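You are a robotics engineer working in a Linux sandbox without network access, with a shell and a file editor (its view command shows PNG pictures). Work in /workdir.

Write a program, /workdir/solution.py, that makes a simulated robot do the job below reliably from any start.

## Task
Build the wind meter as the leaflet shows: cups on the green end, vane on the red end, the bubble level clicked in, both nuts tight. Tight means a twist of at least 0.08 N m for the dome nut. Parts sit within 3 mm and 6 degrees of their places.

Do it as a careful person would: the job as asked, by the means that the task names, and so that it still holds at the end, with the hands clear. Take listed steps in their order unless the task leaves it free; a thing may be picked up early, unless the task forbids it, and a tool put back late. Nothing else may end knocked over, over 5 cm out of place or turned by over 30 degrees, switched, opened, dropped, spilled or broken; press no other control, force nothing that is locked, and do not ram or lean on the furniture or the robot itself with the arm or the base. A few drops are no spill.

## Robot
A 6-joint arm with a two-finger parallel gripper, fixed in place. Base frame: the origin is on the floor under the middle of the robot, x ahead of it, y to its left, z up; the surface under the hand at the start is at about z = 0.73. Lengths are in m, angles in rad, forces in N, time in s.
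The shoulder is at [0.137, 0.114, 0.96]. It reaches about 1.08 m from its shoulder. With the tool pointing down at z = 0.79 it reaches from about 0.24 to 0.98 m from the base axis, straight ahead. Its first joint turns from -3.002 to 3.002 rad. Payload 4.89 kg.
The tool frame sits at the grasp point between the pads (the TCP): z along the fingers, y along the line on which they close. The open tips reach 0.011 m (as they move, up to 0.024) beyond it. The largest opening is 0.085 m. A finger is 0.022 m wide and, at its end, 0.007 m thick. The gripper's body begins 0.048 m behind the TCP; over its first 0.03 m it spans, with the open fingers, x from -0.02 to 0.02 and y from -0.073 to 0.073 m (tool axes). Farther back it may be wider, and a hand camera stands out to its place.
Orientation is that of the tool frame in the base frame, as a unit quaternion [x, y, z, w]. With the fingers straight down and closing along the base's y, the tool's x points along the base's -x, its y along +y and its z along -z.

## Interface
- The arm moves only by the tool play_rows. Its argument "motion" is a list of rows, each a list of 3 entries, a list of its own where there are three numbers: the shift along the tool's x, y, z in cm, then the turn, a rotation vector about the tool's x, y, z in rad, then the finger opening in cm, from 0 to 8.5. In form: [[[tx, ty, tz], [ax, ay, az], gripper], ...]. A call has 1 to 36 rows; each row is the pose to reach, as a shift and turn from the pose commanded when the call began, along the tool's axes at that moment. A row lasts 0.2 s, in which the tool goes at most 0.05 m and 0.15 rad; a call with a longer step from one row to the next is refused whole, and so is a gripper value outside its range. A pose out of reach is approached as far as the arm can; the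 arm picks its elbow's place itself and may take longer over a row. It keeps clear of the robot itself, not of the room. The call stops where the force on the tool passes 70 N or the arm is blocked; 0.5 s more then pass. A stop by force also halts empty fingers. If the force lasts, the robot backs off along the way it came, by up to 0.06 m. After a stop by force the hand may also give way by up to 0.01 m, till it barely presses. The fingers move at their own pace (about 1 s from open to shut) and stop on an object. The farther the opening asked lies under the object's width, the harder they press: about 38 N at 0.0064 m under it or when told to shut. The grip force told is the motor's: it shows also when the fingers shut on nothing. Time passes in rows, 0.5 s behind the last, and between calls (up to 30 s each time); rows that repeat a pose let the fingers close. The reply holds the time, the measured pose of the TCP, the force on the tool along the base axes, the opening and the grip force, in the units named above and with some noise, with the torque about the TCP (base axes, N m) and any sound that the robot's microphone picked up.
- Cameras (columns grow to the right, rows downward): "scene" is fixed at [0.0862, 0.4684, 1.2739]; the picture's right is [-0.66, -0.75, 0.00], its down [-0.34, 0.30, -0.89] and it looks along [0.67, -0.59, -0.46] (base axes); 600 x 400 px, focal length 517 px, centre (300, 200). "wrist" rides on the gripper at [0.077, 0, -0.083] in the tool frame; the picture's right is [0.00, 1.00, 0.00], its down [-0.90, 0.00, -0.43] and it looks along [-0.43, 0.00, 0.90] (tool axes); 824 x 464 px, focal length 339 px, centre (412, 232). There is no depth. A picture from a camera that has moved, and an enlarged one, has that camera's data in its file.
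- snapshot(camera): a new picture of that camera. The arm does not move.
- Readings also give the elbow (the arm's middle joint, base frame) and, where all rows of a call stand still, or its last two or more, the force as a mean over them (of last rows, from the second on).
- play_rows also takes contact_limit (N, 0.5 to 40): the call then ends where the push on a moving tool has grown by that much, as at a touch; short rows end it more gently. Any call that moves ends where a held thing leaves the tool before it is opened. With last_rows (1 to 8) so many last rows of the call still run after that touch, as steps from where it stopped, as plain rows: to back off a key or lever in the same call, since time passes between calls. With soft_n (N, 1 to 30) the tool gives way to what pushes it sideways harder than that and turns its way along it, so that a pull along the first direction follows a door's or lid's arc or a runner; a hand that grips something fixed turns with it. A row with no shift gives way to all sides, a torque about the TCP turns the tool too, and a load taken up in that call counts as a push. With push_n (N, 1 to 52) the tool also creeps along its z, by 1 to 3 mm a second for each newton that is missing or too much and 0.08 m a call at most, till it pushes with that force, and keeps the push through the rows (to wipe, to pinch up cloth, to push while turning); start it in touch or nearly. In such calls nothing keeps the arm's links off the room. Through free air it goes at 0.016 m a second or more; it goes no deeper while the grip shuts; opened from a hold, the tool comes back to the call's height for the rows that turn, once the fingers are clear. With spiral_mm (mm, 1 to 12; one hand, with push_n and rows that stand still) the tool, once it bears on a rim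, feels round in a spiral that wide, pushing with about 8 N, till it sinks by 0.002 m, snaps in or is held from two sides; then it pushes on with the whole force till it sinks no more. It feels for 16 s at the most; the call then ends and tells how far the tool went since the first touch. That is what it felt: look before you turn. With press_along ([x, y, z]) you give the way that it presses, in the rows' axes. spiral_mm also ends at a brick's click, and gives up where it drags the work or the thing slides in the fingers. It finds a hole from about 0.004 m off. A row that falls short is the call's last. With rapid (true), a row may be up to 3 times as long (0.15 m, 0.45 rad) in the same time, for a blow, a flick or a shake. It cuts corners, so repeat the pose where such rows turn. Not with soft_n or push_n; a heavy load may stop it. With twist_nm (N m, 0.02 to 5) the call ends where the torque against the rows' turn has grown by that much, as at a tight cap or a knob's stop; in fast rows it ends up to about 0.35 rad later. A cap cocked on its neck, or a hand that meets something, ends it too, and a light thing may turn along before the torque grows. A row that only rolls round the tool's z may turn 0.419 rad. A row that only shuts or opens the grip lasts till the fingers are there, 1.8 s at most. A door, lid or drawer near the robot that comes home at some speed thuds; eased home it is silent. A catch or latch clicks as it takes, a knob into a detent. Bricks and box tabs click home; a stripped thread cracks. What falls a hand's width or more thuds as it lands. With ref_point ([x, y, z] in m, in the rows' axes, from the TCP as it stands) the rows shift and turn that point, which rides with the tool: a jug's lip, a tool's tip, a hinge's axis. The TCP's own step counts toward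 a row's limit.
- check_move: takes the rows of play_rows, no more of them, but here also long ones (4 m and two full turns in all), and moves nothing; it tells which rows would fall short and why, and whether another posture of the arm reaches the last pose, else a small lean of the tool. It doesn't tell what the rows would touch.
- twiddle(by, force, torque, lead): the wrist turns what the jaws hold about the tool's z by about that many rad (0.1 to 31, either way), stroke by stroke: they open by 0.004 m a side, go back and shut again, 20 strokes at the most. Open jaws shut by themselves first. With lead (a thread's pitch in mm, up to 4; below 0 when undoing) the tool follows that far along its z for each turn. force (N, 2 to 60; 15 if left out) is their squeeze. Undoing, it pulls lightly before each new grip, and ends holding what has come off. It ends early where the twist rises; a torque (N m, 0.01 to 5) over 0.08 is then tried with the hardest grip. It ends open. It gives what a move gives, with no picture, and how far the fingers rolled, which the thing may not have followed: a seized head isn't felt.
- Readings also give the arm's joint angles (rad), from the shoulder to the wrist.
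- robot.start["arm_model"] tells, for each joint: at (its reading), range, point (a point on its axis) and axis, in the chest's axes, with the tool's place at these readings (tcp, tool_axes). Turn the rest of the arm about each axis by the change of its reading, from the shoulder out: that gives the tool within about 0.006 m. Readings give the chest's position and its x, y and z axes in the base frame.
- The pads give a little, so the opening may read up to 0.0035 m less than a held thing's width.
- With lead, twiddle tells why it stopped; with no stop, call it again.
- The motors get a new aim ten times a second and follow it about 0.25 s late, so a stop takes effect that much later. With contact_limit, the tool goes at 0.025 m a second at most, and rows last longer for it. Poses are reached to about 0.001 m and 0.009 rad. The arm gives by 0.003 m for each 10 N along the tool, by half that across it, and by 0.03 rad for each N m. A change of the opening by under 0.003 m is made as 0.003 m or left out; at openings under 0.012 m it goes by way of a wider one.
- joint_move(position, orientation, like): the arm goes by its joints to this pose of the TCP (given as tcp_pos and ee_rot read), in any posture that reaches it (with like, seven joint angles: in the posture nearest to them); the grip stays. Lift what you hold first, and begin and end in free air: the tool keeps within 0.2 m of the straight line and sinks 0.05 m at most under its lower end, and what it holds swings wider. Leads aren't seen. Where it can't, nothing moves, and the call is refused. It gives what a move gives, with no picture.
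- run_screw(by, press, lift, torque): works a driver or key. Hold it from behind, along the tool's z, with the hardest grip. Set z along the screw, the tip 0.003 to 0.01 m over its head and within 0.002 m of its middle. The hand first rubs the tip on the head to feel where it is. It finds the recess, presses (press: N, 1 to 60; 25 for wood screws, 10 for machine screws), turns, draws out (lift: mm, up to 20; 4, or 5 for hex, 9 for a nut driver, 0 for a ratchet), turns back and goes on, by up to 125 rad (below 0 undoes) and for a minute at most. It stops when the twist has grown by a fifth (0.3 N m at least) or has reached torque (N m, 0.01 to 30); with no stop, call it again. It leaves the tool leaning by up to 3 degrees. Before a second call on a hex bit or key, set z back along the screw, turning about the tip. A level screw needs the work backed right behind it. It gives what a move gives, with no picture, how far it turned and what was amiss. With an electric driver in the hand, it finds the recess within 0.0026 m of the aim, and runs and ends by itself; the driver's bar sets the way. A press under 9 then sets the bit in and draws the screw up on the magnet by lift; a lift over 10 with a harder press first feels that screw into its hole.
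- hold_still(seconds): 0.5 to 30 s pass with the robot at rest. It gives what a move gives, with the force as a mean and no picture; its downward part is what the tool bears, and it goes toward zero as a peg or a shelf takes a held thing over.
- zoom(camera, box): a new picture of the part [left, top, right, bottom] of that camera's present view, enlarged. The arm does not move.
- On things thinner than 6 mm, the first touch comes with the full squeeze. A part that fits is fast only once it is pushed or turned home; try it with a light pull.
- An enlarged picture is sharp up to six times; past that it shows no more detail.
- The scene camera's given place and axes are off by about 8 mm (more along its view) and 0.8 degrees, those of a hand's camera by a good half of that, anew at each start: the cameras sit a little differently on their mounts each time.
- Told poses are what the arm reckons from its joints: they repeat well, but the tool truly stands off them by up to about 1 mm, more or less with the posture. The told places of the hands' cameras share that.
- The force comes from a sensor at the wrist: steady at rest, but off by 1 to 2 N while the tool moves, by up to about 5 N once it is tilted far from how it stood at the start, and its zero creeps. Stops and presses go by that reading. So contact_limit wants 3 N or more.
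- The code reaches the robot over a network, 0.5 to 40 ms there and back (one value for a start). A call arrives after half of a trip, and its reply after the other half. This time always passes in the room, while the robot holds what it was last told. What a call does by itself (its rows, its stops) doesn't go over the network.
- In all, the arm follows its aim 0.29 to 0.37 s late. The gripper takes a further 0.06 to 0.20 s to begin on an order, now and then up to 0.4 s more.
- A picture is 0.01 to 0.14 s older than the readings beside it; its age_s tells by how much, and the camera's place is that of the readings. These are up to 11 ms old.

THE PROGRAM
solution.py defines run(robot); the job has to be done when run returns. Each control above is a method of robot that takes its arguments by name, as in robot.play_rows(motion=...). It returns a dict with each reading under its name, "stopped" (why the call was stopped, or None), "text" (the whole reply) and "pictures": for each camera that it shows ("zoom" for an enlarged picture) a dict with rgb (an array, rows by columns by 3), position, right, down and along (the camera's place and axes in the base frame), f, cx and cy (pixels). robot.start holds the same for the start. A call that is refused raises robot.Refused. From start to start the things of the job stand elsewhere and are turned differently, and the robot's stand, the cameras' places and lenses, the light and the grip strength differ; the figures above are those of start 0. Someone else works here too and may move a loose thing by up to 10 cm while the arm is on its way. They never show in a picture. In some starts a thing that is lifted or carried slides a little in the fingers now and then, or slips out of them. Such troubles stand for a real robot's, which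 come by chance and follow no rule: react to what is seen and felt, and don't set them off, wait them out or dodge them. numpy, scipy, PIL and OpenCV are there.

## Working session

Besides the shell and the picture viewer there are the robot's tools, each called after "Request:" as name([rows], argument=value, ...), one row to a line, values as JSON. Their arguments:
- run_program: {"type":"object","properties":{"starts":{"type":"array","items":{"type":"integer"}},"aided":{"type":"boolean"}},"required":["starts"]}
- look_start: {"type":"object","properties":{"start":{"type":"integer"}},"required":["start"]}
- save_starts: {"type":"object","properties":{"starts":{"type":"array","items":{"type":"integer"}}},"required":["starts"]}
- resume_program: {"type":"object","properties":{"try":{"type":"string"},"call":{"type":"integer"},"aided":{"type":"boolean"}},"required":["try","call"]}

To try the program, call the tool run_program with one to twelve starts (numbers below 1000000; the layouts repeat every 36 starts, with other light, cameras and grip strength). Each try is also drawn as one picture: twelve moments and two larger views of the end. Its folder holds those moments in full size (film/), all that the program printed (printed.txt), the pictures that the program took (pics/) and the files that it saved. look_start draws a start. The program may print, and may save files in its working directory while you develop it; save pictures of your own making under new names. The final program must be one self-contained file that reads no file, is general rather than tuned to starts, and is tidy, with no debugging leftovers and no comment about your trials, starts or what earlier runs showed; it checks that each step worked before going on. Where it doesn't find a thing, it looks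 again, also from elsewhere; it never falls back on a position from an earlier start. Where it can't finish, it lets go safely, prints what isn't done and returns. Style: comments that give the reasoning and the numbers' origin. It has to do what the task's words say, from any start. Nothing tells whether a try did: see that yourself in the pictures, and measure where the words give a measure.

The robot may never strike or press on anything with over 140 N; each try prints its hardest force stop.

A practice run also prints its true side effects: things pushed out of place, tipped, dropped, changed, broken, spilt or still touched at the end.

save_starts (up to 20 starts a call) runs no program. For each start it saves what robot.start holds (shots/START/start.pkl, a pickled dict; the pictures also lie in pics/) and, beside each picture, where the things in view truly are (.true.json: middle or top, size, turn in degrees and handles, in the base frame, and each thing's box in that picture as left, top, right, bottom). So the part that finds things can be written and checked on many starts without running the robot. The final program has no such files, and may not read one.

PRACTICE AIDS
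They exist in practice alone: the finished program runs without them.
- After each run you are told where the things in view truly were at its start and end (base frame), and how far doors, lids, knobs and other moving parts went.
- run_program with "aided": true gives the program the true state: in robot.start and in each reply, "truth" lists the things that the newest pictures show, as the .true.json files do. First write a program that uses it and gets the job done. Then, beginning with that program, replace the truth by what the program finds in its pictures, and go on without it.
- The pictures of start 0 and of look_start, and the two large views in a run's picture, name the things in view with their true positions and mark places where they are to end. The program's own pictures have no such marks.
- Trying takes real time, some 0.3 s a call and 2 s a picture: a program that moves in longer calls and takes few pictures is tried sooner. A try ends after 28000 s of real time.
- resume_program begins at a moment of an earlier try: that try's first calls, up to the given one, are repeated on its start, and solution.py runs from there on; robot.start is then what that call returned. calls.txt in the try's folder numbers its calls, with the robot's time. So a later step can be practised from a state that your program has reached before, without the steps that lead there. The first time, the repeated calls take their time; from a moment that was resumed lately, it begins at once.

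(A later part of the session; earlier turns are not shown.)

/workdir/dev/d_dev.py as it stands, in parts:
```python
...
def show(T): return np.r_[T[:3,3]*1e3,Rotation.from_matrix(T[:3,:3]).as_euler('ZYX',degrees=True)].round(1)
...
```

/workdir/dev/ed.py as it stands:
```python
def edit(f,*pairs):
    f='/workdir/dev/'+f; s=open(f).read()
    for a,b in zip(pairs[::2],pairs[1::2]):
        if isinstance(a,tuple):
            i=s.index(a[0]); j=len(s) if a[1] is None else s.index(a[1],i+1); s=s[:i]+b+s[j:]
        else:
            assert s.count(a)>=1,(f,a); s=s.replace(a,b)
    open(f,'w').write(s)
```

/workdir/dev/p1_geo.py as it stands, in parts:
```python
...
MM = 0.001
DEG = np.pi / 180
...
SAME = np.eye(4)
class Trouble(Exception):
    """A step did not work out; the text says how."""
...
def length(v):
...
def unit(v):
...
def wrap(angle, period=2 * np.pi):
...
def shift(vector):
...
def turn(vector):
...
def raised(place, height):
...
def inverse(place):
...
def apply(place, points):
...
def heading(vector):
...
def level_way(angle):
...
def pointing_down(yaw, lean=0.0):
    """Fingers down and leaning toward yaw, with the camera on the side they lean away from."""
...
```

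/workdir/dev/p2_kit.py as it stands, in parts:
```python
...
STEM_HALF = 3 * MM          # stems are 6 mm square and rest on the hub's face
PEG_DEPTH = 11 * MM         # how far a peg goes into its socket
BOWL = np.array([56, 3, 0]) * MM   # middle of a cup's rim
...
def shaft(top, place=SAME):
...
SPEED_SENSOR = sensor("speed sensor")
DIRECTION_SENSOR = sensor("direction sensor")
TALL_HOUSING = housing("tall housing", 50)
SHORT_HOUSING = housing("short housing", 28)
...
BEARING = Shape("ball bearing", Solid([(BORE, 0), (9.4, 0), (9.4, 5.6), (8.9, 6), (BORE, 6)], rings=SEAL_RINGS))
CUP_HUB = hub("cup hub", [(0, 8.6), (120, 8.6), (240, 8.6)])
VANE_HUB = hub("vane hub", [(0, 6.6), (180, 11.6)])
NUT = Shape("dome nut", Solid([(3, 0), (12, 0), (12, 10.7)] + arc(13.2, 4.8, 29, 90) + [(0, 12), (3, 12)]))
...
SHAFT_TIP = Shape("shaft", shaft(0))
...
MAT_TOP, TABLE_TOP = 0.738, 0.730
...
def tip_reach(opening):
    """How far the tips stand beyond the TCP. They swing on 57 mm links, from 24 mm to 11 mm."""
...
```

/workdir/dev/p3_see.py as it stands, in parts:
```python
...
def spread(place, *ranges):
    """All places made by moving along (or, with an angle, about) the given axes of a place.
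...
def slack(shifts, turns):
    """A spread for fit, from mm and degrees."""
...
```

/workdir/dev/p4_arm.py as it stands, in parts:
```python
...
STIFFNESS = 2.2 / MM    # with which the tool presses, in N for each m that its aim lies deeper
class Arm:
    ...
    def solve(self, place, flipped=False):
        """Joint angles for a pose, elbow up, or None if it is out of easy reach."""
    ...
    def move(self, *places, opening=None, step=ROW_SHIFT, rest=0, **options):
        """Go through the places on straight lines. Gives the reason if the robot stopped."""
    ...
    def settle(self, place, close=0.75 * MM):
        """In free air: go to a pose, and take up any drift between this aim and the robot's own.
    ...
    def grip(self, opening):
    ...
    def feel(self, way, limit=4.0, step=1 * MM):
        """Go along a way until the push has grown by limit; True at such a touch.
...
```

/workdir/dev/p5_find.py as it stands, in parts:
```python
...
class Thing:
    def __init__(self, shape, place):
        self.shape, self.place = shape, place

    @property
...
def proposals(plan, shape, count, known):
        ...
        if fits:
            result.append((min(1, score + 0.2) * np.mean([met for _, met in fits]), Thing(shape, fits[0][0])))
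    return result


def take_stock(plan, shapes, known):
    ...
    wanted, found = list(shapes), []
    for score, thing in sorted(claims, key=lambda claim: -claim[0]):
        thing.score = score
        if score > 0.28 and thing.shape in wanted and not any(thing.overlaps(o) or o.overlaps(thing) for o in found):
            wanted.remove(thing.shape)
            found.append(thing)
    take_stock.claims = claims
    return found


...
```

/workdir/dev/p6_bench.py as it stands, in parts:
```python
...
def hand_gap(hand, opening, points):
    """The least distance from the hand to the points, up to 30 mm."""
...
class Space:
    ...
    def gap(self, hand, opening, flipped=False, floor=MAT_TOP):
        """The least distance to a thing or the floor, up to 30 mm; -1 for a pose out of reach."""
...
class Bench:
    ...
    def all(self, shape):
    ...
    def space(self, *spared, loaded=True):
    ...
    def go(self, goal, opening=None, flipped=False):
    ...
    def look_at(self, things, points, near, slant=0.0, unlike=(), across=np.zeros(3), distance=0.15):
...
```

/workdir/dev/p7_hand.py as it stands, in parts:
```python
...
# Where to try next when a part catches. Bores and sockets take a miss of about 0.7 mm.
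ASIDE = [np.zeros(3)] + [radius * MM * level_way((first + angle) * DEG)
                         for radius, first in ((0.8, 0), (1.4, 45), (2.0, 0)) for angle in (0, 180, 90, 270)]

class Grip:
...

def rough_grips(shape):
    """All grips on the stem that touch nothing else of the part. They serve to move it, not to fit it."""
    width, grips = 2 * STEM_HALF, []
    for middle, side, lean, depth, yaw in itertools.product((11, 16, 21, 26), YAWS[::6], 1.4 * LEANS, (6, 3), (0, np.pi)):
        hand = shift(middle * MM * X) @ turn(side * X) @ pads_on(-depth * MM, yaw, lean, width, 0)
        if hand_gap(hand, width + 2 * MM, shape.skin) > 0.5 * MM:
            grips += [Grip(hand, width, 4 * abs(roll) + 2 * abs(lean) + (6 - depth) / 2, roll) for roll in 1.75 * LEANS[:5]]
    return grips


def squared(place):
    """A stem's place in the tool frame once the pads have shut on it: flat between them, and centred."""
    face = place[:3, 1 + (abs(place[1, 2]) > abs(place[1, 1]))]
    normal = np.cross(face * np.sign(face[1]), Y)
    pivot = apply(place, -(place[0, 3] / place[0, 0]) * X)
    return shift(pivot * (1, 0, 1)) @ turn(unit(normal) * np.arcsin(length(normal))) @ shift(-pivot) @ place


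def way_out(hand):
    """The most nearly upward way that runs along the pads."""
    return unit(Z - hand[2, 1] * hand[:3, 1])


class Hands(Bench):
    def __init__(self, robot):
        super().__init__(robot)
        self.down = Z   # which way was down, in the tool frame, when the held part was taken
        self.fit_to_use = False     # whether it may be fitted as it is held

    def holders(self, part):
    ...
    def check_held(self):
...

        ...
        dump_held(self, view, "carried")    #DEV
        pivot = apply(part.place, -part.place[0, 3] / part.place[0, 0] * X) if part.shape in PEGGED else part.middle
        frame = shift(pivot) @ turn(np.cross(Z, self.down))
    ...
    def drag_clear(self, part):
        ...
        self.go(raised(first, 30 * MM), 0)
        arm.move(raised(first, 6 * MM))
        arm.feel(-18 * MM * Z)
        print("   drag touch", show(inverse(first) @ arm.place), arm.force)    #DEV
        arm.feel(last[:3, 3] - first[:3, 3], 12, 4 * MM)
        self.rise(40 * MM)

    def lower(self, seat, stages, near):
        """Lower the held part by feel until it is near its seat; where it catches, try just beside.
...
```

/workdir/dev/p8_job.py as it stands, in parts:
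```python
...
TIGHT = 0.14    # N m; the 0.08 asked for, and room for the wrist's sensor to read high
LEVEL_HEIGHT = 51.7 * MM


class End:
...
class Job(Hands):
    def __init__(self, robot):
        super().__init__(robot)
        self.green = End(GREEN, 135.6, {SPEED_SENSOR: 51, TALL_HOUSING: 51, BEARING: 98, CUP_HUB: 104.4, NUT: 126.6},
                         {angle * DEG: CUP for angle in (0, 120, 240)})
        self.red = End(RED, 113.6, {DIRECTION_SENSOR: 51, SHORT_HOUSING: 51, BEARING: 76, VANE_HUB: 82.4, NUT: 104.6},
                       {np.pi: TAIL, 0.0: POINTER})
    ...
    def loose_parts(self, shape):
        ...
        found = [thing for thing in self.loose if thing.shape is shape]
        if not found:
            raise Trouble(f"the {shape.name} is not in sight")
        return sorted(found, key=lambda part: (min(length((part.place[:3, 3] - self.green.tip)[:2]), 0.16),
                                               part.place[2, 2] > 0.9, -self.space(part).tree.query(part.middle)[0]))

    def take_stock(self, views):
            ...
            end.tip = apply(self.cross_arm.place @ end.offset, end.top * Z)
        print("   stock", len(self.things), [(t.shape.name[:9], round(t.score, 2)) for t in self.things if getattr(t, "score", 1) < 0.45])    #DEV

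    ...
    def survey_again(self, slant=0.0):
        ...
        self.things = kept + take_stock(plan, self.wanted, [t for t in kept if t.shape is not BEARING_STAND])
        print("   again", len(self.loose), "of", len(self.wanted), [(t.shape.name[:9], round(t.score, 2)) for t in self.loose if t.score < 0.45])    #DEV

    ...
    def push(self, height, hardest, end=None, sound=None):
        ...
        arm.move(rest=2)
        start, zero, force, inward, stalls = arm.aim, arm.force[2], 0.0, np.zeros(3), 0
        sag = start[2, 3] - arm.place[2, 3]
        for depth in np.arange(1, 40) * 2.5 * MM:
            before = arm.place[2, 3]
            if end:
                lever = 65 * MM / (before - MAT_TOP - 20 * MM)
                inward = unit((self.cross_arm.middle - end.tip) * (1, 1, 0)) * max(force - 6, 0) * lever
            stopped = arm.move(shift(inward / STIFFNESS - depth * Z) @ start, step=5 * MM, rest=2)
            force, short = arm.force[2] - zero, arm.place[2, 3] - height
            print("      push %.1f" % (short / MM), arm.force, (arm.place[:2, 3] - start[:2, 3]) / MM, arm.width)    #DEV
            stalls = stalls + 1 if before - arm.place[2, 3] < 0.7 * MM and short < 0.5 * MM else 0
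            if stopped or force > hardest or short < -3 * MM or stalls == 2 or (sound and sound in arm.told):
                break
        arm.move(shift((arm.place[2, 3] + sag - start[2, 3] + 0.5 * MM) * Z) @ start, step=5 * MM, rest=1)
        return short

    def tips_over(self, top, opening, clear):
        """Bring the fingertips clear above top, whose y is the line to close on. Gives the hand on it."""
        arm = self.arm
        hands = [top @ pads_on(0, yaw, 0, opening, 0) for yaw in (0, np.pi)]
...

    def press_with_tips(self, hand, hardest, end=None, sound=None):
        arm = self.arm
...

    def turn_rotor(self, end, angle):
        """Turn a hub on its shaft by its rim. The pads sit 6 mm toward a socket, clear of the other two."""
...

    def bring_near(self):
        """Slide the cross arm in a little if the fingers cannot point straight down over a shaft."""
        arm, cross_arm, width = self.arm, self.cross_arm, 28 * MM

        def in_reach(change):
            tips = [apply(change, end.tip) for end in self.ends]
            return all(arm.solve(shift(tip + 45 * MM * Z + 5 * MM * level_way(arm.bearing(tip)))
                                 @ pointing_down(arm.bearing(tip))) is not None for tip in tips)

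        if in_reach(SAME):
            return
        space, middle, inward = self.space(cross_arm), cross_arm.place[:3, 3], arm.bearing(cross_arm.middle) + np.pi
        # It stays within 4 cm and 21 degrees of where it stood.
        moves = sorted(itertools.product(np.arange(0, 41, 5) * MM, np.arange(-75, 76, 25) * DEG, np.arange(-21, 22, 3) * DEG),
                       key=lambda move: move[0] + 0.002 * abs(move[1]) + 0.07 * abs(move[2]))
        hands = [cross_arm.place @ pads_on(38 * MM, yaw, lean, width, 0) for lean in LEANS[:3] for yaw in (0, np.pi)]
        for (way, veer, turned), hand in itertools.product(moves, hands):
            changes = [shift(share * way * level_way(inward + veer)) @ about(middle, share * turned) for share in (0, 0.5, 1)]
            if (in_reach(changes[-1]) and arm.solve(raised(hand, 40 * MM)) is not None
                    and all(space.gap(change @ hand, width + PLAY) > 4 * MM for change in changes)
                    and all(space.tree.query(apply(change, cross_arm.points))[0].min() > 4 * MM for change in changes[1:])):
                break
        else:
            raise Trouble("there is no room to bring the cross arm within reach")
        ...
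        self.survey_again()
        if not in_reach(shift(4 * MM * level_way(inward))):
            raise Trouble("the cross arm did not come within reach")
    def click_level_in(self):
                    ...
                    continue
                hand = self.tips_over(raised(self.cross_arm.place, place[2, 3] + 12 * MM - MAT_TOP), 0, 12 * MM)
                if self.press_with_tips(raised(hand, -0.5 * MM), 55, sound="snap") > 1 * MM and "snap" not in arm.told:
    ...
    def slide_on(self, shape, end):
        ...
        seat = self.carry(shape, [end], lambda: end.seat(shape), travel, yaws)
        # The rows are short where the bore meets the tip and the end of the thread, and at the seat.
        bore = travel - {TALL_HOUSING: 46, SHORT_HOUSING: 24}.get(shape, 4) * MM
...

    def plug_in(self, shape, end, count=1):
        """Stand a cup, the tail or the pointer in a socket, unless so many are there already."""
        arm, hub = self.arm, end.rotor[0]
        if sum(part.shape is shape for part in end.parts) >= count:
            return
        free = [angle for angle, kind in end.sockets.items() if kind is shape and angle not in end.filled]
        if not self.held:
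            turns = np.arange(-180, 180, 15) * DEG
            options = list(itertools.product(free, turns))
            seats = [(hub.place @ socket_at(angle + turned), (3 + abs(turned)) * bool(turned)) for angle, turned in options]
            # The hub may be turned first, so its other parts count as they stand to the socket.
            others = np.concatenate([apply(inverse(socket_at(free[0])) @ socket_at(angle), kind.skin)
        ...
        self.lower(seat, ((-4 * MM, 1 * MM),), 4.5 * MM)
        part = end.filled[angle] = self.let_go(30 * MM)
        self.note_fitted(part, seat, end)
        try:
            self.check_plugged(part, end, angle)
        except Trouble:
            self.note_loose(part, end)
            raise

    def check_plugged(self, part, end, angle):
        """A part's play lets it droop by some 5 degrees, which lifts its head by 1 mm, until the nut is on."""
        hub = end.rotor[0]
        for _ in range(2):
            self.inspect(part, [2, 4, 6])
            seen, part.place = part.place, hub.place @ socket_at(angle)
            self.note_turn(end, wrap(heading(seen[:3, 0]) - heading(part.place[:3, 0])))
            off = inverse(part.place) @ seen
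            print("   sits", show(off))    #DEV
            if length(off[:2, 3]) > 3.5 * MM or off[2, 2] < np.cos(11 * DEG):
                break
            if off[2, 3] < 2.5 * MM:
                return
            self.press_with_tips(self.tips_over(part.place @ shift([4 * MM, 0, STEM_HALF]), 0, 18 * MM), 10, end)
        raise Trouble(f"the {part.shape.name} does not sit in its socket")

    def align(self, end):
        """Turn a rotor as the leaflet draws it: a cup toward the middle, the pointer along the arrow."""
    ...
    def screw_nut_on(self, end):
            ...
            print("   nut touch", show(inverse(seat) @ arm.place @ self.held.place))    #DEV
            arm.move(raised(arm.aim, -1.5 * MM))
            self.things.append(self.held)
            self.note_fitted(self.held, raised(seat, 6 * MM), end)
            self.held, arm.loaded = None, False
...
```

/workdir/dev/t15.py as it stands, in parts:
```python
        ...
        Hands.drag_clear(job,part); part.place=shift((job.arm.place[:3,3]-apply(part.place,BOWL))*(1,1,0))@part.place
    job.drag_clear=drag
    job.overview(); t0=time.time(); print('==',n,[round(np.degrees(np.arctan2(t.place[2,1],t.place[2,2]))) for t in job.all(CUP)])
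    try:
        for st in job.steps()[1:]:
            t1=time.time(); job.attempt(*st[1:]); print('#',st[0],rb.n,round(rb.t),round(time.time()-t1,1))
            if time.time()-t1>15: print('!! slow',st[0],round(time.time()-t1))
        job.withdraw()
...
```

View /workdir/pics/m.png

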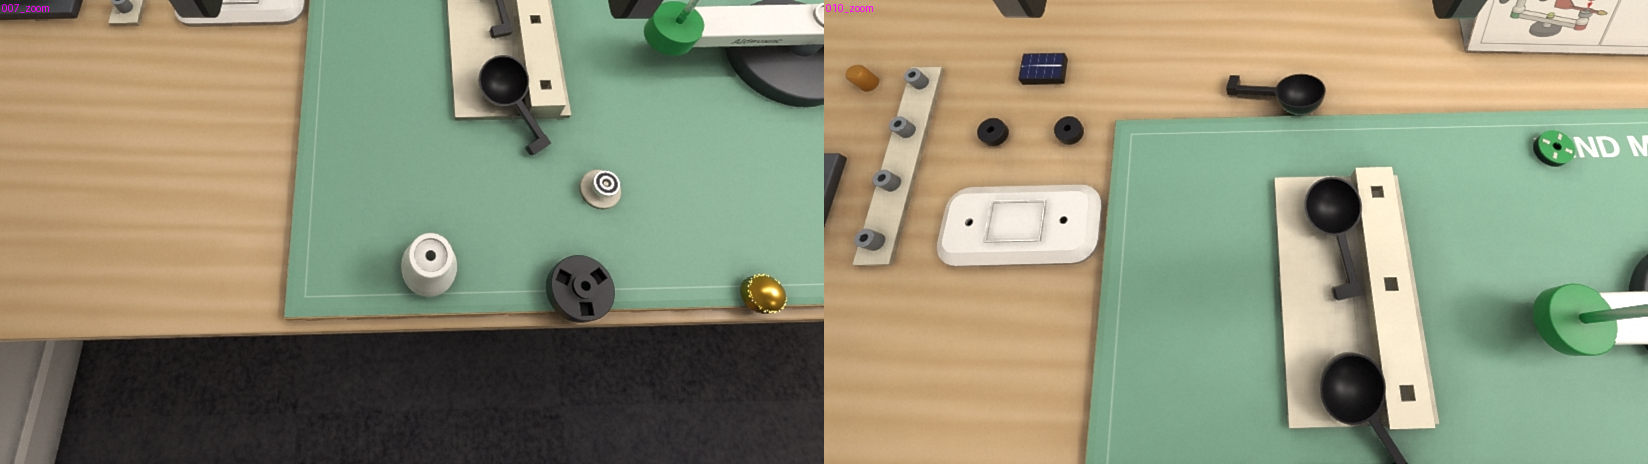

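```bash
cd /workdir/dev; mkdir -p bak22; cp p[0-9]*.py bak22/; python - <<'E'
from ed import edit
edit('p7_hand.py',
('def rough_grips(shape):','def way_out(hand):'),
'''def rough_grips(shape):
    """All grips on stem or peg that touch nothing else of the part. They serve to move it, not to fit it."""
    width, grips = 2 * STEM_HALF, []
    for middle, side, lean, depth, yaw in itertools.product((11, 16, 21, 26), YAWS[::6], 1.4 * LEANS, (6, 3), (0, np.pi)):
        hand = shift(middle * MM * X) @ turn(side * X) @ pads_on(-depth * MM, yaw, lean, width, 0)
        if hand_gap(hand, width + 2 * MM, shape.skin) > 0.5 * MM:
            grips += [Grip(hand, width, 4 * abs(roll) + 2 * abs(lean) + (6 - depth) / 2, roll) for roll in 1.75 * LEANS[:5]]
    # Closing along the stem, the pads meet the peg squarely however the part has rolled.
    for side, aside, depth, yaw in itertools.product(YAWS, (-7, 0, 7), (3, 1), (-90 * DEG, 90 * DEG)):
        hand = shift(SPINE[-1]) @ turn(side * X) @ shift(aside * MM * Y) @ pads_on(-depth * MM, yaw, 0, PEG_WIDTH)
        if hand_gap(hand, PEG_WIDTH + 3 * MM, shape.skin) > 1.2 * MM:
            grips.append(Grip(hand, PEG_WIDTH, 3 - depth / 2))
    return grips


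def pinched(place):
    """The point of stem or peg that lies between the tips, given the part's place in the tool frame."""
    spine = apply(place, SPINE)
    return spine[length(spine - (tip_reach(PEG_WIDTH) - 4 * MM) * Z).argmin()]


def squared(place):
    """A part's place in the tool frame once the pads have shut on its stem or peg: flat between them, and centred."""
    face, pivot = place[:3, np.abs(place[1, :3]).argmax()], pinched(place)
    normal = np.cross(face * np.sign(face[1]), Y)
    return shift(pivot * (1, 0, 1)) @ turn(unit(normal) * np.arcsin(length(normal))) @ shift(-pivot) @ place


''',
'apply(part.place, -part.place[0, 3] / part.place[0, 0] * X) if part.shape in PEGGED','pinched(part.place) if part.shape in PEGGED',
'''        arm.move(raised(first, 6 * MM))
        arm.feel(-18 * MM * Z)
''','''        arm.move(raised(first, 6 * MM))
        arm.feel((part.points[:, 2].min() + 2 * MM - spot[2] - 6 * MM) * Z, step=1.5 * MM)
''',
'''        arm.feel(last[:3, 3] - first[:3, 3], 12, 4 * MM)
''','''        arm.move(raised(arm.aim, -1.5 * MM))
        arm.feel(last[:3, 3] - first[:3, 3], 12, 4 * MM)
''',
('    def lower(self, seat',None),
'''    def lower(self, seat, stages, near, threaded=0.0, along=0.0):
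        """Lower the held part by feel until it rests near its seat.

        stages holds heights over the seat, each with the length of the rows that lead to it.
        Where the part catches it is lifted and tried just beside. Under the height threaded
        the shaft is in its bore and would only be dragged along; there it is rubbed instead.
        """
        arm, hand = self.arm, self.hand_for(seat)
        for aside in ASIDE:
            for level, step in stages:
                way = hand[2, 3] + level - arm.aim[2, 3]
                if way < -step and arm.feel(way * Z, step=step):
                    break
            height = arm.place[2, 3] - hand[2, 3]
            print("   lowered", show(inverse(seat) @ arm.place @ self.held.place), arm.force)    #DEV
            if height < -2.5 * MM or not arm.holding:
                break
            if height < near:
                return
            if height > threaded:
                arm.move(shift(aside) @ raised(hand, height + 2 * MM), rest=1)
            elif not self.rub(along):
                break
        self.rise(max(stages[0][0] - height, 0) + 20 * MM)
        raise Trouble(f"the {self.held.shape.name} does not go into its place")

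    def rub(self, along, press=2 * MM):
        """Press on with about 4 N and rub through the middle, in ever new directions. True once the hand gives."""
        arm = self.arm
        start, height = arm.aim, arm.place[2, 3]
        pressed = raised(start, -press)
        for way in (level_way(along + angle * DEG) for angle in (0, 90, 45, 135, 0, 90)):
            arm.move(pressed, shift(1.5 * MM * way) @ pressed, shift(-1.5 * MM * way) @ pressed, pressed, step=1 * MM, rest=1)
            print("      rub %.1f" % ((arm.place[2, 3] - height) / MM), arm.force)    #DEV
            if (height - arm.place[2, 3]) / press > 0.65:
                return True
        arm.move(start)
        return False
''',
'''ASIDE = [np.zeros(3)] + [radius * MM * level_way((first + angle) * DEG)
                         for radius, first in ((0.8, 0), (1.4, 45), (2.0, 0)) for angle in (0, 180, 90, 270)]''',
'''ASIDE = [radius * MM * level_way((first + angle) * DEG)
         for radius, first in ((0.8, 0), (1.4, 45), (2.0, 0)) for angle in (0, 180, 90, 270)]
SPINE = np.r_[np.arange(40)[:, None] * X, np.arange(1, 10)[:, None] * -Z] * MM    # the middle of stem and peg''')
edit('p2_kit.py','PEG_DEPTH = 11 * MM ','PEG_WIDTH = 8 * MM          # along the stem\nPEG_DEPTH = 11 * MM ')
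edit('p5_find.py','''    def __init__(self, shape, place):
        self.shape, self.place = shape, place
''','''    def __init__(self, shape, place, score=1.0):
        self.shape, self.place = shape, place
        self.score = score      # how sure it is that the thing is there
''',
'result.append((min(1, score + 0.2) * np.mean([met for _, met in fits]), Thing(shape, fits[0][0])))','result.append(Thing(shape, fits[0][0], min(1, score + 0.2) * np.mean([met for _, met in fits])))',
'''    for score, thing in sorted(claims, key=lambda claim: -claim[0]):
        thing.score = score
        if score > 0.28''','''    for thing in sorted(claims, key=lambda claim: -claim.score):
        if thing.score > 0.28''',
'    take_stock.claims = claims\n','    take_stock.claims = claims    #DEV\n')
edit('p8_job.py',
'{SPEED_SENSOR: 51, TALL_HOUSING: 51, BEARING: 98, CUP_HUB: 104.4, NUT: 126.6}','{SPEED_SENSOR: 51.5, TALL_HOUSING: 51.8, BEARING: 98.4, CUP_HUB: 104.5, NUT: 126.6}',
'{DIRECTION_SENSOR: 51, SHORT_HOUSING: 51, BEARING: 76, VANE_HUB: 82.4, NUT: 104.6}','{DIRECTION_SENSOR: 51.5, SHORT_HOUSING: 51.8, BEARING: 76.4, VANE_HUB: 82.5, NUT: 104.6}',
'''        if not found:
            raise Trouble(f"the {shape.name} is not in sight")
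''','''        if not found:
            raise Trouble(f"the {shape.name} is not in sight")
        found = [thing for thing in found if thing.score > 0.45] or found
''',
('        start, zero, force, inward, stalls','    def tips_over'),
'''        start, zero, force, inward, stalls = arm.aim, arm.force[2], 0.0, np.zeros(3), 0
        sag, depth, step = start[2, 3] - arm.place[2, 3], 0.0, 2.5 * MM
        for _ in range(40):
            before, depth = arm.place[2, 3], depth + step
            if end:
                lever = 65 * MM / (before - MAT_TOP - 20 * MM)
                inward = unit((self.cross_arm.middle - end.tip) * (1, 1, 0)) * max(force - 4, 0) * lever
            stopped = arm.move(shift(inward / STIFFNESS - depth * Z) @ start, step=5 * MM, rest=2)
            force, short, gone = arm.force[2] - zero, arm.place[2, 3] - height, before - arm.place[2, 3]
            print("      push %.1f" % (short / MM), arm.force, (arm.place[:2, 3] - start[:2, 3]) / MM, arm.width)    #DEV
            step = 5 * MM if gone > 0.7 * step and short > 11 * MM else 2.5 * MM
            stalls = stalls + 1 if gone < 0.7 * MM and short < 4.5 * MM else 0
            firm = stalls >= (2 if short < 1 * MM else 4)
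            if stopped or force > hardest or short < -3 * MM or firm or (sound and sound in arm.told):
                break
        arm.move(shift((arm.place[2, 3] + sag - start[2, 3] + 0.5 * MM) * Z) @ start, step=5 * MM, rest=1)
        return short

''',
('    def tips_over','    def press_with_tips'),
'''    def tips_over(self, top, clear):
        """Bring the shut fingertips clear above top, whose y is the line to close on. Gives the hand on it."""
        arm = self.arm
        hands = [top @ pads_on(0, yaw, 0, 0, 0) for yaw in (0, np.pi)]
        hands = [hand for hand in hands if arm.solve(raised(hand, clear)) is not None]
        if not hands:
            raise Trouble("there is no room to press")
        hand = min(hands, key=lambda h: abs(arm.solve(raised(h, clear))[5] - arm.joints[5]))
        self.go(raised(hand, clear), 0)
        return hand

    def leaning_hands(self, end, change=SAME):
        """Hands astride a shaft, their tips on the outer edge of a seated bearing; the best first.

        Friction between pad and steel is only about 0.3. With their ends sloping by 22 degrees
        the tips push toward the foot without slipping, at any force. Gives those within reach.
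        """
        top, middle = apply(change @ end.seat(BEARING), 6 * MM * Z), apply(change, self.cross_arm.middle)
        for lean, veer in ((22, 0), (22, 10), (22, -10), (19, 0), (22, 20), (22, -20), (19, 10), (19, -10), (16, 0)):
            yaw = heading(middle - top) + veer * DEG
            hands = [shift(top - 8 * MM * level_way(yaw)) @ pointing_down(yaw + turned, lean * DEG * np.cos(turned))
                     @ shift(-tip_reach(ASTRIDE) * Z) for turned in (0, np.pi)]
            hands = [hand for hand in hands if all(self.arm.solve(raised(hand, h)) is not None for h in (-10 * MM, 45 * MM))]
            yield from sorted(hands, key=lambda hand: abs(self.arm.solve(raised(hand, 45 * MM))[5] - self.arm.joints[5]))

''',
"MAT_TOP), 0, 12 * MM)","MAT_TOP), 12 * MM)",
('    def bring_near','        if in_reach(SAME):'),
'''    def bring_near(self):
        """Slide the cross arm in a little if the fingers cannot point straight down or lean over a shaft."""
        arm, cross_arm, width = self.arm, self.cross_arm, 28 * MM

        def in_reach(change, spare=5 * MM):
            change = shift(spare * level_way(arm.bearing(cross_arm.middle))) @ change
            tips = [apply(change, end.tip) for end in self.ends]
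            return (all(arm.solve(shift(tip + 45 * MM * Z) @ pointing_down(arm.bearing(tip))) is not None for tip in tips)
                    and all(next(self.leaning_hands(end, change), None) is not None for end in self.ends))

''',
'''        # It stays within 4 cm and 21 degrees of where it stood.
        moves = sorted(itertools.product(np.arange(0, 41, 5) * MM, np.arange(-75, 76, 25) * DEG, np.arange(-21, 22, 3) * DEG),''',
'''        # It stays within 4 cm and 24 degrees of where it stood.
        moves = sorted(itertools.product(np.arange(0, 41, 5) * MM, np.arange(-75, 76, 25) * DEG, np.arange(-24, 25, 3) * DEG),''',
'''        for (way, veer, turned), hand in itertools.product(moves, hands):
            changes = [shift(share * way * level_way(inward + veer)) @ about(middle, share * turned) for share in (0, 0.5, 1)]
            if (in_reach(changes[-1]) and arm.solve(raised(hand, 40 * MM)) is not None
                    and all(space.gap(change @ hand, width + PLAY) > 4 * MM for change in changes)
                    and all(space.tree.query(apply(change, cross_arm.points))[0].min() > 4 * MM for change in changes[1:])):
                break
''','''        for way, veer, turned in moves:
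            changes = [shift(share * way * level_way(inward + veer)) @ about(middle, share * turned) for share in (0, 0.5, 1)]
            if in_reach(changes[-1], 8 * MM) and all(
                    space.tree.query(apply(change, cross_arm.points))[0].min() > 4 * MM for change in changes[1:]):
                hand = next((hand for hand in hands if arm.solve(raised(hand, 40 * MM)) is not None
                             and all(space.gap(change @ hand, width + PLAY) > 4 * MM for change in changes)), None)
                if hand is not None:
                    break
''',
'if not in_reach(shift(4 * MM * level_way(inward))):','if not in_reach(SAME, 2 * MM):',
('        # The rows are short where the bore','    def plug_in'),
'''        # The rows are short where the bore meets the tip and, 10 mm on, the step at the thread's end.
        bore = travel - 20 * MM * (shape in (TALL_HOUSING, SHORT_HOUSING))
        stages = (bore + 3 * MM, 3 * MM), (bore - 16 * MM, 1.5 * MM), (5 * MM, 3 * MM), (-5 * MM, 1 * MM)
        self.lower(seat, stages, 2 * MM, bore - 3 * MM, self.north)
        self.note_fitted(self.let_go(travel + 15 * MM), seat, end)

    def press_bearing_on(self, end):
        """It takes up to 30 N all the way, far more than the pads hold. So it is set on, then pushed."""
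        travel = end.top - end.heights[BEARING]
        if end.part(BEARING):
            self.find_tip(end, self.over(end))
        else:
            place = self.carry(BEARING, [end], lambda: raised(end.seat(BEARING), travel - 2 * MM), 2 * MM, leans=LEANS[:3])
            self.arm.feel(-7 * MM * Z)
            self.push(self.hand_for(place)[2, 3], 11, end)
            self.note_fitted(self.let_go(18 * MM), place, end)
        for _ in range(4):
            height = self.bearing_height(end)
            if height < 1.5 * MM:
                end.part(BEARING).place = end.seat(BEARING)
                return
            if height < 4.5 * MM:
                self.centre_housing(end)
            hand = next(self.leaning_hands(end), None)
            if hand is None:
                raise Trouble("the shaft is out of reach")
            self.go(raised(hand, travel + 8 * MM), ASTRIDE)
            self.press_with_tips(hand, 52, end, height=height)
            self.find_tip(end, self.arm.aim)
        raise Trouble("the ball bearing is not home")

    def bearing_height(self, end):
        """How far a bearing stands over its seat. Under load the arm's own height tells that too loosely."""
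        bearing, seat, travel = end.part(BEARING), end.seat(BEARING), end.top - end.heights[BEARING]
        points = np.r_[apply(seat, BEARING.skin), apply(raised(seat, travel), BEARING.skin)]
        view = self.look_at([self.cross_arm] + end.parts, points, self.arm.aim, 35 * DEG)
        places = spread(raised(seat, travel / 2), (shift, Z, travel / 2 + 1 * MM, 0.5 * MM))
        place = places[rate_places([view], BEARING, places, 0.8 * MM).argmax()]
        if place[2, 3] < seat[2, 3] + travel / 2:
            place[:2, 3] = fit([view], SHAFT_TIP, shift(end.tip), slack([1, 1, 0.05], 0.01))[0][:2, 3]
        bearing.place, met = fit([view], BEARING, place, slack([0.2, 0.2, 2], 0.01))
        print("   bearing", round(met, 2), show(inverse(seat) @ bearing.place)); tile("bearing", [view], BEARING, bearing.place)    #DEV
        if met < 0.4:
            self.note_loose(bearing, end)
            raise Trouble("the ball bearing did not stay on its shaft")
        return bearing.place[2, 3] - seat[2, 3]

    def centre_housing(self, end):
        """A housing has more play on its shaft than the bearing has in its recess, whose rim may so be in the way."""
        arm, housing = self.arm, end.part(TALL_HOUSING, SHORT_HOUSING)
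        space, (width, tips) = self.space(*end.parts), np.array(HOLDS[housing.shape]) * MM
        hands = [housing.place @ pads_on(tips, yaw, lean, width) for yaw in YAWS for lean in LEANS[:3]]
        hand = max(hands, key=lambda hand: self.merit(space, hand, width, 50 * MM, MAT_TOP) + 9 * abs(hand[2, 2]))
        self.go(raised(hand, 65 * MM), width + PLAY)
        if not arm.feel(-65 * MM * Z, step=4 * MM):
            arm.grip(width - SQUEEZE)
            if self.rub(self.north, -2 * MM):
                arm.move(hand, step=1 * MM)
            arm.grip(width + PLAY)
        self.rise(hand[2, 3] + 65 * MM - arm.aim[2, 3])
        self.find_tip(end, arm.aim)

''',
('    def press_with_tips','    def turn_rotor'),
'''    def press_with_tips(self, hand, hardest, end=None, sound=None, height=0.0):
        """From above, touch what stands a height over hand, push it down there and come back up."""
        arm = self.arm
        clear = arm.aim[2, 3] - hand[2, 3]
        arm.settle(raised(hand, clear))
        if clear < height + 12 * MM or not arm.feel((height + 6 * MM - clear) * Z, step=4 * MM):
            arm.feel((hand[2, 3] + height - 2 * MM - arm.aim[2, 3]) * Z, step=2 * MM)
        print("   tips touch %.1f" % ((arm.place[2, 3] - hand[2, 3]) / MM), arm.width)    #DEV
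        short = self.push(hand[2, 3], hardest, end, sound)
        self.rise(clear - short)
        return short

''',
('    def plug_in','        free = [angle'),
'''    def plug_in(self, shape, end, count=1):
        """Stand a cup, the tail or the pointer in a socket, unless so many are there already."""
        if sum(part.shape is shape for part in end.parts) < count:
            self.stand_in_socket(shape, end)
        else:
            self.find_rotor(end, self.over(end))
        self.check_plugged(end, *list(end.filled.items())[-1])

    def stand_in_socket(self, shape, end):
        arm, hub = self.arm, end.rotor[0]
''',
('        part = end.filled[angle] = self.let_go','    def align'),
'''        end.filled[angle] = self.let_go(30 * MM)
        self.note_fitted(end.filled[angle], seat, end)

    def check_plugged(self, end, angle, part):
        """A part's play lets it droop by some 5 degrees, which lifts its head by 1 mm, until the nut is on."""
        hub = end.rotor[0]
        for _ in range(2):
            try:
                self.inspect(part, [2, 4, 6])
            except Trouble:
                self.note_loose(part, end)
                raise
            seen, part.place = part.place, hub.place @ socket_at(angle)
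            self.note_turn(end, wrap(heading(seen[:3, 0]) - heading(part.place[:3, 0])))
            off = inverse(part.place) @ seen
            print("   sits", show(off))    #DEV
            if length(off[:2, 3]) < 3.5 * MM and off[2, 3] < 2.5 * MM and off[2, 2] > np.cos(11 * DEG):
                return
            self.press_with_tips(self.tips_over(part.place @ shift([4 * MM, 0, STEM_HALF]), 22 * MM), 10, end)
        raise Trouble(f"the {part.shape.name} does not sit in its socket")

''',
'LEVEL_HEIGHT = 51.7 * MM\n','LEVEL_HEIGHT = 51.7 * MM\nASTRIDE = 10 * MM   # an opening that takes a shaft, with 2 mm to spare on each side\n',
'if getattr(t, "score", 1) < 0.45','if t.score < 0.45')
E
./mk.sh e7.py; grep -n "take_stock.claims\|\.score" t*.py | head; time python t15.py 3 12 8 6
```

```text
t9.py:16:    known=take_stock(plan,[CROSS_ARM,CUP_RACK,VANE_RACK,LEAFLET],[]); cl=take_stock.claims
t9.py:17:    known+=take_stock(plan,PARTS,known); cl+=take_stock.claims
t9.py:22:            d=min([length(th.middle[:2]-t['centre'][:2]) for t in tr]+[9]); out.append(f'{th.score:.2f}'+('' if d<.015 or not tr else '!!!'))
== 3 [0, 0, 55]
   bring 0.0 [  0. -21.]
Trouble: the speed sensor does not go into its place
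Trouble: the speed sensor does not go into its place
Trouble: the speed sensor does not go into its place
Trouble: the speed sensor does not go into its place
Trouble: the speed sensor does not go into its place
Trouble: the speed sensor does not go into its place
!! put the speed sensor on Traceback (most recent call last):
  File "/workdir/dev/t15.py", line 61, in <module>
    t1=time.time(); job.attempt(*st[1:]); print('#',st[0],rb.n,round(rb.t),round(time.time()-t1,1))
                    ~~~~~~~~~~~^^^^^^^^^
  File "/workdir/dev/p8_job.py", line 590, in attempt
    raise Trouble(last)
Trouble: the speed sensor does not go into its place

== calls 213 pics 73 t 321 cpu 15
== 12 [0, 146, 0]
   bring 0.0 [  0. -24.]
Trouble: the speed sensor does not go into its place
Trouble: the speed sensor does not go into its place
Trouble: the speed sensor does not go into its place
Trouble: the speed sensor does not go into its place
Trouble: the speed sensor does not go into its place
Trouble: the speed sensor does not go into its place
!! put the speed sensor on Traceback (most recent call last):
  File "/workdir/dev/t15.py", line 61, in <module>
    t1=time.time(); job.attempt(*st[1:]); print('#',st[0],rb.n,round(rb.t),round(time.time()-t1,1))
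                    ~~~~~~~~~~~^^^^^^^^^
  File "/workdir/dev/p8_job.py", line 590, in attempt
    raise Trouble(last)
Trouble: the speed sensor does not go into its place

== calls 213 pics 73 t 312 cpu 15
== 8 [0, 29, 96]
Trouble: the speed sensor does not go into its place
Trouble: the speed sensor does not go into its place
Trouble: the speed sensor does not go into its place
Trouble: the speed sensor does not go into its place
Trouble: the speed sensor does not go into its place
Trouble: the speed sensor does not go into its place
!! put the speed sensor on Traceback (most recent call last):
  File "/workdir/dev/t15.py", line 61, in <module>
    t1=time.time(); job.attempt(*st[1:]); print('#',st[0],rb.n,round(rb.t),round(time.time()-t1,1))
                    ~~~~~~~~~~~^^^^^^^^^
  File "/workdir/dev/p8_job.py", line 590, in attempt
    raise Trouble(last)
Trouble: the speed sensor does not go into its place

== calls 194 pics 67 t 289 cpu 17
== 6 [69, 95, 83]
Trouble: the speed sensor does not go into its place
Trouble: the speed sensor does not go into its place
Trouble: the speed sensor does not go into its place
Trouble: the speed sensor does not go into its place
Trouble: the speed sensor does not go into its place
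Trouble: the speed sensor does not go into its place
!! put the speed sensor on Traceback (most recent call last):
  File "/workdir/dev/t15.py", line 61, in <module>
    t1=time.time(); job.attempt(*st[1:]); print('#',st[0],rb.n,round(rb.t),round(time.time()-t1,1))
                    ~~~~~~~~~~~^^^^^^^^^
  File "/workdir/dev/p8_job.py", line 590, in attempt
    raise Trouble(last)
Trouble: the speed sensor does not go into its place

== calls 194 pics 67 t 286 cpu 17
real	1m6.642s
user	1m6.604s
sys	0m0.132s
```

```bash
cd /workdir/dev; python - <<'E'
from ed import edit
edit('p8_job.py',
'def leaning_hands(self, end, change=SAME):','def leaning_hands(self, end, change=SAME, leans=(22, 19, 16)):',
'for lean, veer in ((22, 0), (22, 10), (22, -10), (19, 0), (22, 20), (22, -20), (19, 10), (19, -10), (16, 0)):',
'for lean, veer in sorted(itertools.product(leans, (0, 10, -10, 20, -20)), key=lambda pair: abs(pair[1]) / 4 - pair[0]):',
'next(self.leaning_hands(end, change), None)','next(self.leaning_hands(end, change, [20]), None)',
'key=lambda move: move[0] + 0.002 * abs(move[1]) + 0.07 * abs(move[2]))','key=lambda move: length(np.divide(move, (50 * MM, 10, 30 * DEG))))')
s=open('t15.py').read()
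s=s.replace("    job.drag_clear=drag\n","""    job.drag_clear=drag
    job.lower=lambda seat,*a,job=job: job.arm.move(job.hand_for(seat))
    def bh(end,job=job,st={}):
        Job.bearing_height(job,end); st[id(end)]=st.get(id(end),0)+1; return [.036,.003,0][min(st[id(end)],3)-1]
    job.bearing_height=bh
""")
open('t15.py','w').write(s)
E
time (python t15.py 3 12 & python t15.py 8 6; wait)
```

```text
== 3 [0, 0, 55]
   bring 0.01 [  0. -18.]
   lay nearer wind cup [1011.38  301.04  747.17  -50.86    1.1    55.47] [647.72  51.46 751.78   0.    -4.38  40.  ] [1018.07  279.98  768.47  124.17   12.    159.05]
   turned -42.74176346991016 0.042 [0 0 0] None []
== calls 498 pics 136 t 663 cpu 44
== 12 [0, 146, 0]
   bring 0.015 [  0. -18.]
   lay nearer wind cup [1046.68  270.82  742.66   92.82   -4.21  146.43] [670.9  -33.   743.64  45.   -12.84 140.  ] [1035.9   268.15  771.65 -179.97   33.47  174.95]
   lay nearer wind cup [670.9  -33.   735.64  45.   -12.84 140.  ] [710.81  -0.3  742.78  90.   -12.66  90.  ] [671.94 -42.6  762.16 149.84 -48.32 160.47]
   turned 135.0 0.042 [0 0 0] None []
!! slow plug the third cup in 31
   turned 18.91074734030679 0.042 [0 0 0] None []
   lay nearer dome nut [826.49 171.3  737.99   0.02  -0.    -0.  ] [710.83   3.68 738.   -45.     0.     0.  ] [ 822.15  171.3   766.76 -179.98   20.   -180.  ]
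== calls 557 pics 150 t 783 cpu 68
== 8 [0, 29, 96]
!! slow plug the third cup in 25
   turned 55.96821671473388 0.042 [0 0 0] None []
== calls 498 pics 136 t 672 cpu 57
== 6 [69, 95, 83]
   lay nearer wind cup [335.28 707.52 750.2   56.41  -8.04  95.03] [380.19 424.49 742.78 -45.   -12.66  90.  ] [ 321.8   712.35  774.52  -32.88    4.98 -171.93]
   lay nearer wind cup [276.93 620.11 740.37  78.98 -14.54  82.71] [364.4  350.96 742.78   0.   -12.66  90.  ] [ 271.79  642.75  766.84 -118.85  -23.67 -153.7 ]
   turned -90.0 0.042 [0 0 0] None []
   lay nearer wind cup [391.06 876.77 737.87 -51.44  -6.2   68.84] [472.36 350.96 742.78 180.   -12.66  90.  ] [407.67 858.05 761.2  -53.29  21.74 176.08]
   turned -119.99999999999999 0.042 [0 0 0] None []
   turned 26.204810197333593 0.042 [0 0 0] None []
== calls 565 pics 150 t 776 cpu 60/workdir/dev/p7_hand.py:288: UserWarning: Gimbal lock detected. Setting third angle to zero since it is not possible to uniquely determine all angles.
  choice = self.choose_grip(part, [grip for grip in grips if not (grip.askew and self.holders(part))], places, 10 * MM)
/workdir/dev/p7_hand.py:288: UserWarning: Gimbal lock detected. Setting third angle to zero since it is not possible to uniquely determine all angles.
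  choice = self.choose_grip(part, [grip for grip in grips if not (grip.askew and self.holders(part))], places, 10 * MM)

real	1m58.501s
user	3m50.571s
sys	0m0.499s
```

```bash
cd /workdir/dev; ls; wc -l p*_*.py d_dev.py e7.py; cat mk.sh; cat e7.py; cat d_dev.py
```

```text
bak22
base.py
d_dev.py
e1.py
e2.py
e3.py
e4.py
e5.py
e6.py
e7.py
ed.py
lg.sh
mk.sh
mont.py
old_p7.txt
old_p8.txt
p1_geo.py
p2_kit.py
p3_see.py
p4_arm.py
p5_find.py
p6_bench.py
p7_hand.py
p8_job.py
t1.py
t10.py
t11.py
t12.py
t13.py
t14.py
t15.py
t16.py
t17.py
t18.py
t2.py
t3.py
t4.py
t5.py
t6.py
t7.py
t8.py
t9.py
tl.py
vis0.py
   234 p1_geo.py
   112 p2_kit.py
   199 p3_see.py
   219 p4_arm.py
   278 p5_find.py
   274 p6_bench.py
   357 p7_hand.py
   611 p8_job.py
    75 d_dev.py
    18 e7.py
  2377 total
#!/bin/bash
cd /workdir/dev; cat p[0-9]*.py d_dev.py "$@" > ../solution.py; python -m pyflakes ../solution.py 2>/dev/null | head; python -m py_compile ../solution.py

def run(robot):
    spy=Spy(robot)
    if RESUME: job=resume_state(spy,RESUME)
    else: job=Job(spy); job.k=0
    steps=job.steps()
    try:
        while job.k<len(steps):
            print('##',job.k,steps[job.k][0],'call',spy.n,'t',spy.clock,'wall',round(time.monotonic()-T0)); job.arm.told=''; save_state(job)
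            job.attempt(*steps[job.k][1:]); job.k+=1
        print('## done call',spy.n,'t',spy.clock); job.arm.told=''; save_state(job)
        job.look_at([job.cross_arm]+job.fitted,job.cross_arm.points,job.over(job.green),50*DEG,distance=.3)
    except Trouble as e: print('GAVE UP',e); _print('GAVE UP',job.k,e)
    except Cap: _print('CAP'); return
    except Exception: print(traceback.format_exc()); _print('CRASH'); return
    try: job.withdraw()
    except Exception: print(traceback.format_exc())
RESUME=None


# ---- development harness ----
import pickle, time, os, re, traceback
np.set_printoptions(precision=2, suppress=True, linewidth=200)
def show(T): return np.r_[T[:3,3]*1e3,Rotation.from_matrix(T[:3,:3]).as_euler('ZYX',degrees=True)].round(1)
class Cap(BaseException): pass
MAXCALLS=1500; MAXWALL=4500; T0=time.monotonic()
class Spy:
    def __init__(s,r): s._r=r; s.start=r.start; s.Refused=r.Refused; s.n=0; s.clock=0
    def __getattr__(s,k):
        f=getattr(s._r,k)
        def g(**kw):
            if s.n>MAXCALLS or time.monotonic()-T0>MAXWALL: print('CAP REACHED'); raise Cap()
            s.n+=1; r=f(**kw); s.clock=r.get('clock',s.clock)
            extra=[l for l in r['text'].split('\n') if l.strip() and not re.match(r'\s*(clock|tcp_pos|ee_rot|ft_|grip_w|grasp_f|joint angles|elbow|chest|mean force|zoom|picture|joints allow)',l)]
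            extra=[l for l in extra if not l.startswith('stops so far')]
            if extra and k!='zoom' and VERBOSE: print('      [%d %s]'%(s.n,k),re.sub('the force on the tool changed.*?tool got','CONTACT',' | '.join(extra))[:300])
            return r
        return g
VERBOSE=True
_print=print; LOG=[]
def print(*a,**k):
    if not LOG: LOG.append(open('log.txt','w'))
    _print(*a,file=LOG[0],flush=True)
TILES=[0]
def tile(label,views,shape,place,size=330):
    TILES[0]+=1; print('      tile',TILES[0],label)
    for i,v in enumerate(views):
        im=(255*(v.rgb/255.)**.65).astype(np.uint8); uv=v.project(apply(place,v.outline(shape,place,400)[0]))
        a=v.project(apply(place,shape.skin)); lo,hi=np.maximum(a.min(0),0),np.minimum(a.max(0),v.size); c=(lo+hi)/2; k=size/((hi-lo).max()*1.25+10)
        M=np.array([[-k,0,size/2+k*c[0]],[0,-k,size/2+k*c[1]]]); im=cv2.warpAffine(im,M,(size,size),flags=cv2.INTER_CUBIC)
        for x,y in np.round(uv@M[:,:2].T+M[:,2]).astype(int):
            if 0<=x<size and 0<=y<size: im[y,x]=(255,0,255)
        cv2.putText(im,'%d %s'%(TILES[0],label),(2,12),0,.42,(255,255,0)); cv2.imwrite('t%03d_%d.jpg'%(TILES[0],i),im[...,::-1],[1,93])

def dump_held(job,v,kind):
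    pickle.dump(dict(png=cv2.imencode('.png',v.rgb)[1],told=v.told,camera=v.camera,hand=v.hand,opening=v.opening,focal=v.focal,centre=v.centre,
        name=job.held.shape.name,place=job.held.place,down=job.down,kind=kind),open('held_%04d.pkl'%job.arm.robot.n,'wb'))
def save_state(job):
    """pickles the job without reference to its classes"""
    seen={}
    def enc(o):
        if isinstance(o,Shape): return ('#shape',o.name)
        if isinstance(o,Spy): return ('#robot',)
        if type(o).__name__ in globals() and type(o) is globals()[type(o).__name__] and hasattr(o,'__dict__'):
            if id(o) in seen: return ('#ref',id(o))
            seen[id(o)]=1; return ('#obj',id(o),type(o).__name__,{k:enc(v) for k,v in o.__dict__.items() if not callable(v) or isinstance(v,Spy)})
        if isinstance(o,list): return [enc(v) for v in o]
        if isinstance(o,tuple): return ('#tuple',[enc(v) for v in o])
        if isinstance(o,dict): return ('#dict',[(enc(k),enc(v)) for k,v in o.items()])
        return o
    pickle.dump(enc(job),open('state_%d.pkl'%job.arm.robot.n,'wb'))
def load_state(f,spy):
    seen={}; shapes={v.name:v for v in list(globals().values()) if isinstance(v,Shape)}
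    def dec(o):
        if isinstance(o,list): return [dec(v) for v in o]
        if isinstance(o,tuple):
            if o[0]=='#shape': return shapes[o[1]]
            if o[0]=='#robot': return spy
            if o[0]=='#ref': return seen[o[1]]
            if o[0]=='#tuple': return tuple(dec(v) for v in o[1])
            if o[0]=='#dict': return {dec(k):dec(v) for k,v in o[1]}
            x=seen[o[1]]=object.__new__(globals()[o[2]])
            for k,v in o[3].items(): setattr(x,k,dec(v))
            return x
        return o
    spy.n=int(re.findall(r'state_(\d+)',f)[0]); return dec(pickle.load(open(f,'rb')))
def resume_state(spy,pattern):
    import glob
    best=None
    for f in glob.glob('/workdir/runs/'+pattern):
        job=load_state(f,spy); d=length(job.arm.place[:3,3]-spy.start['tcp_pos'])
        if best is None or d<best[0]: best=(d,f)
    print('resumed',best); return load_state(best[1],spy)
```

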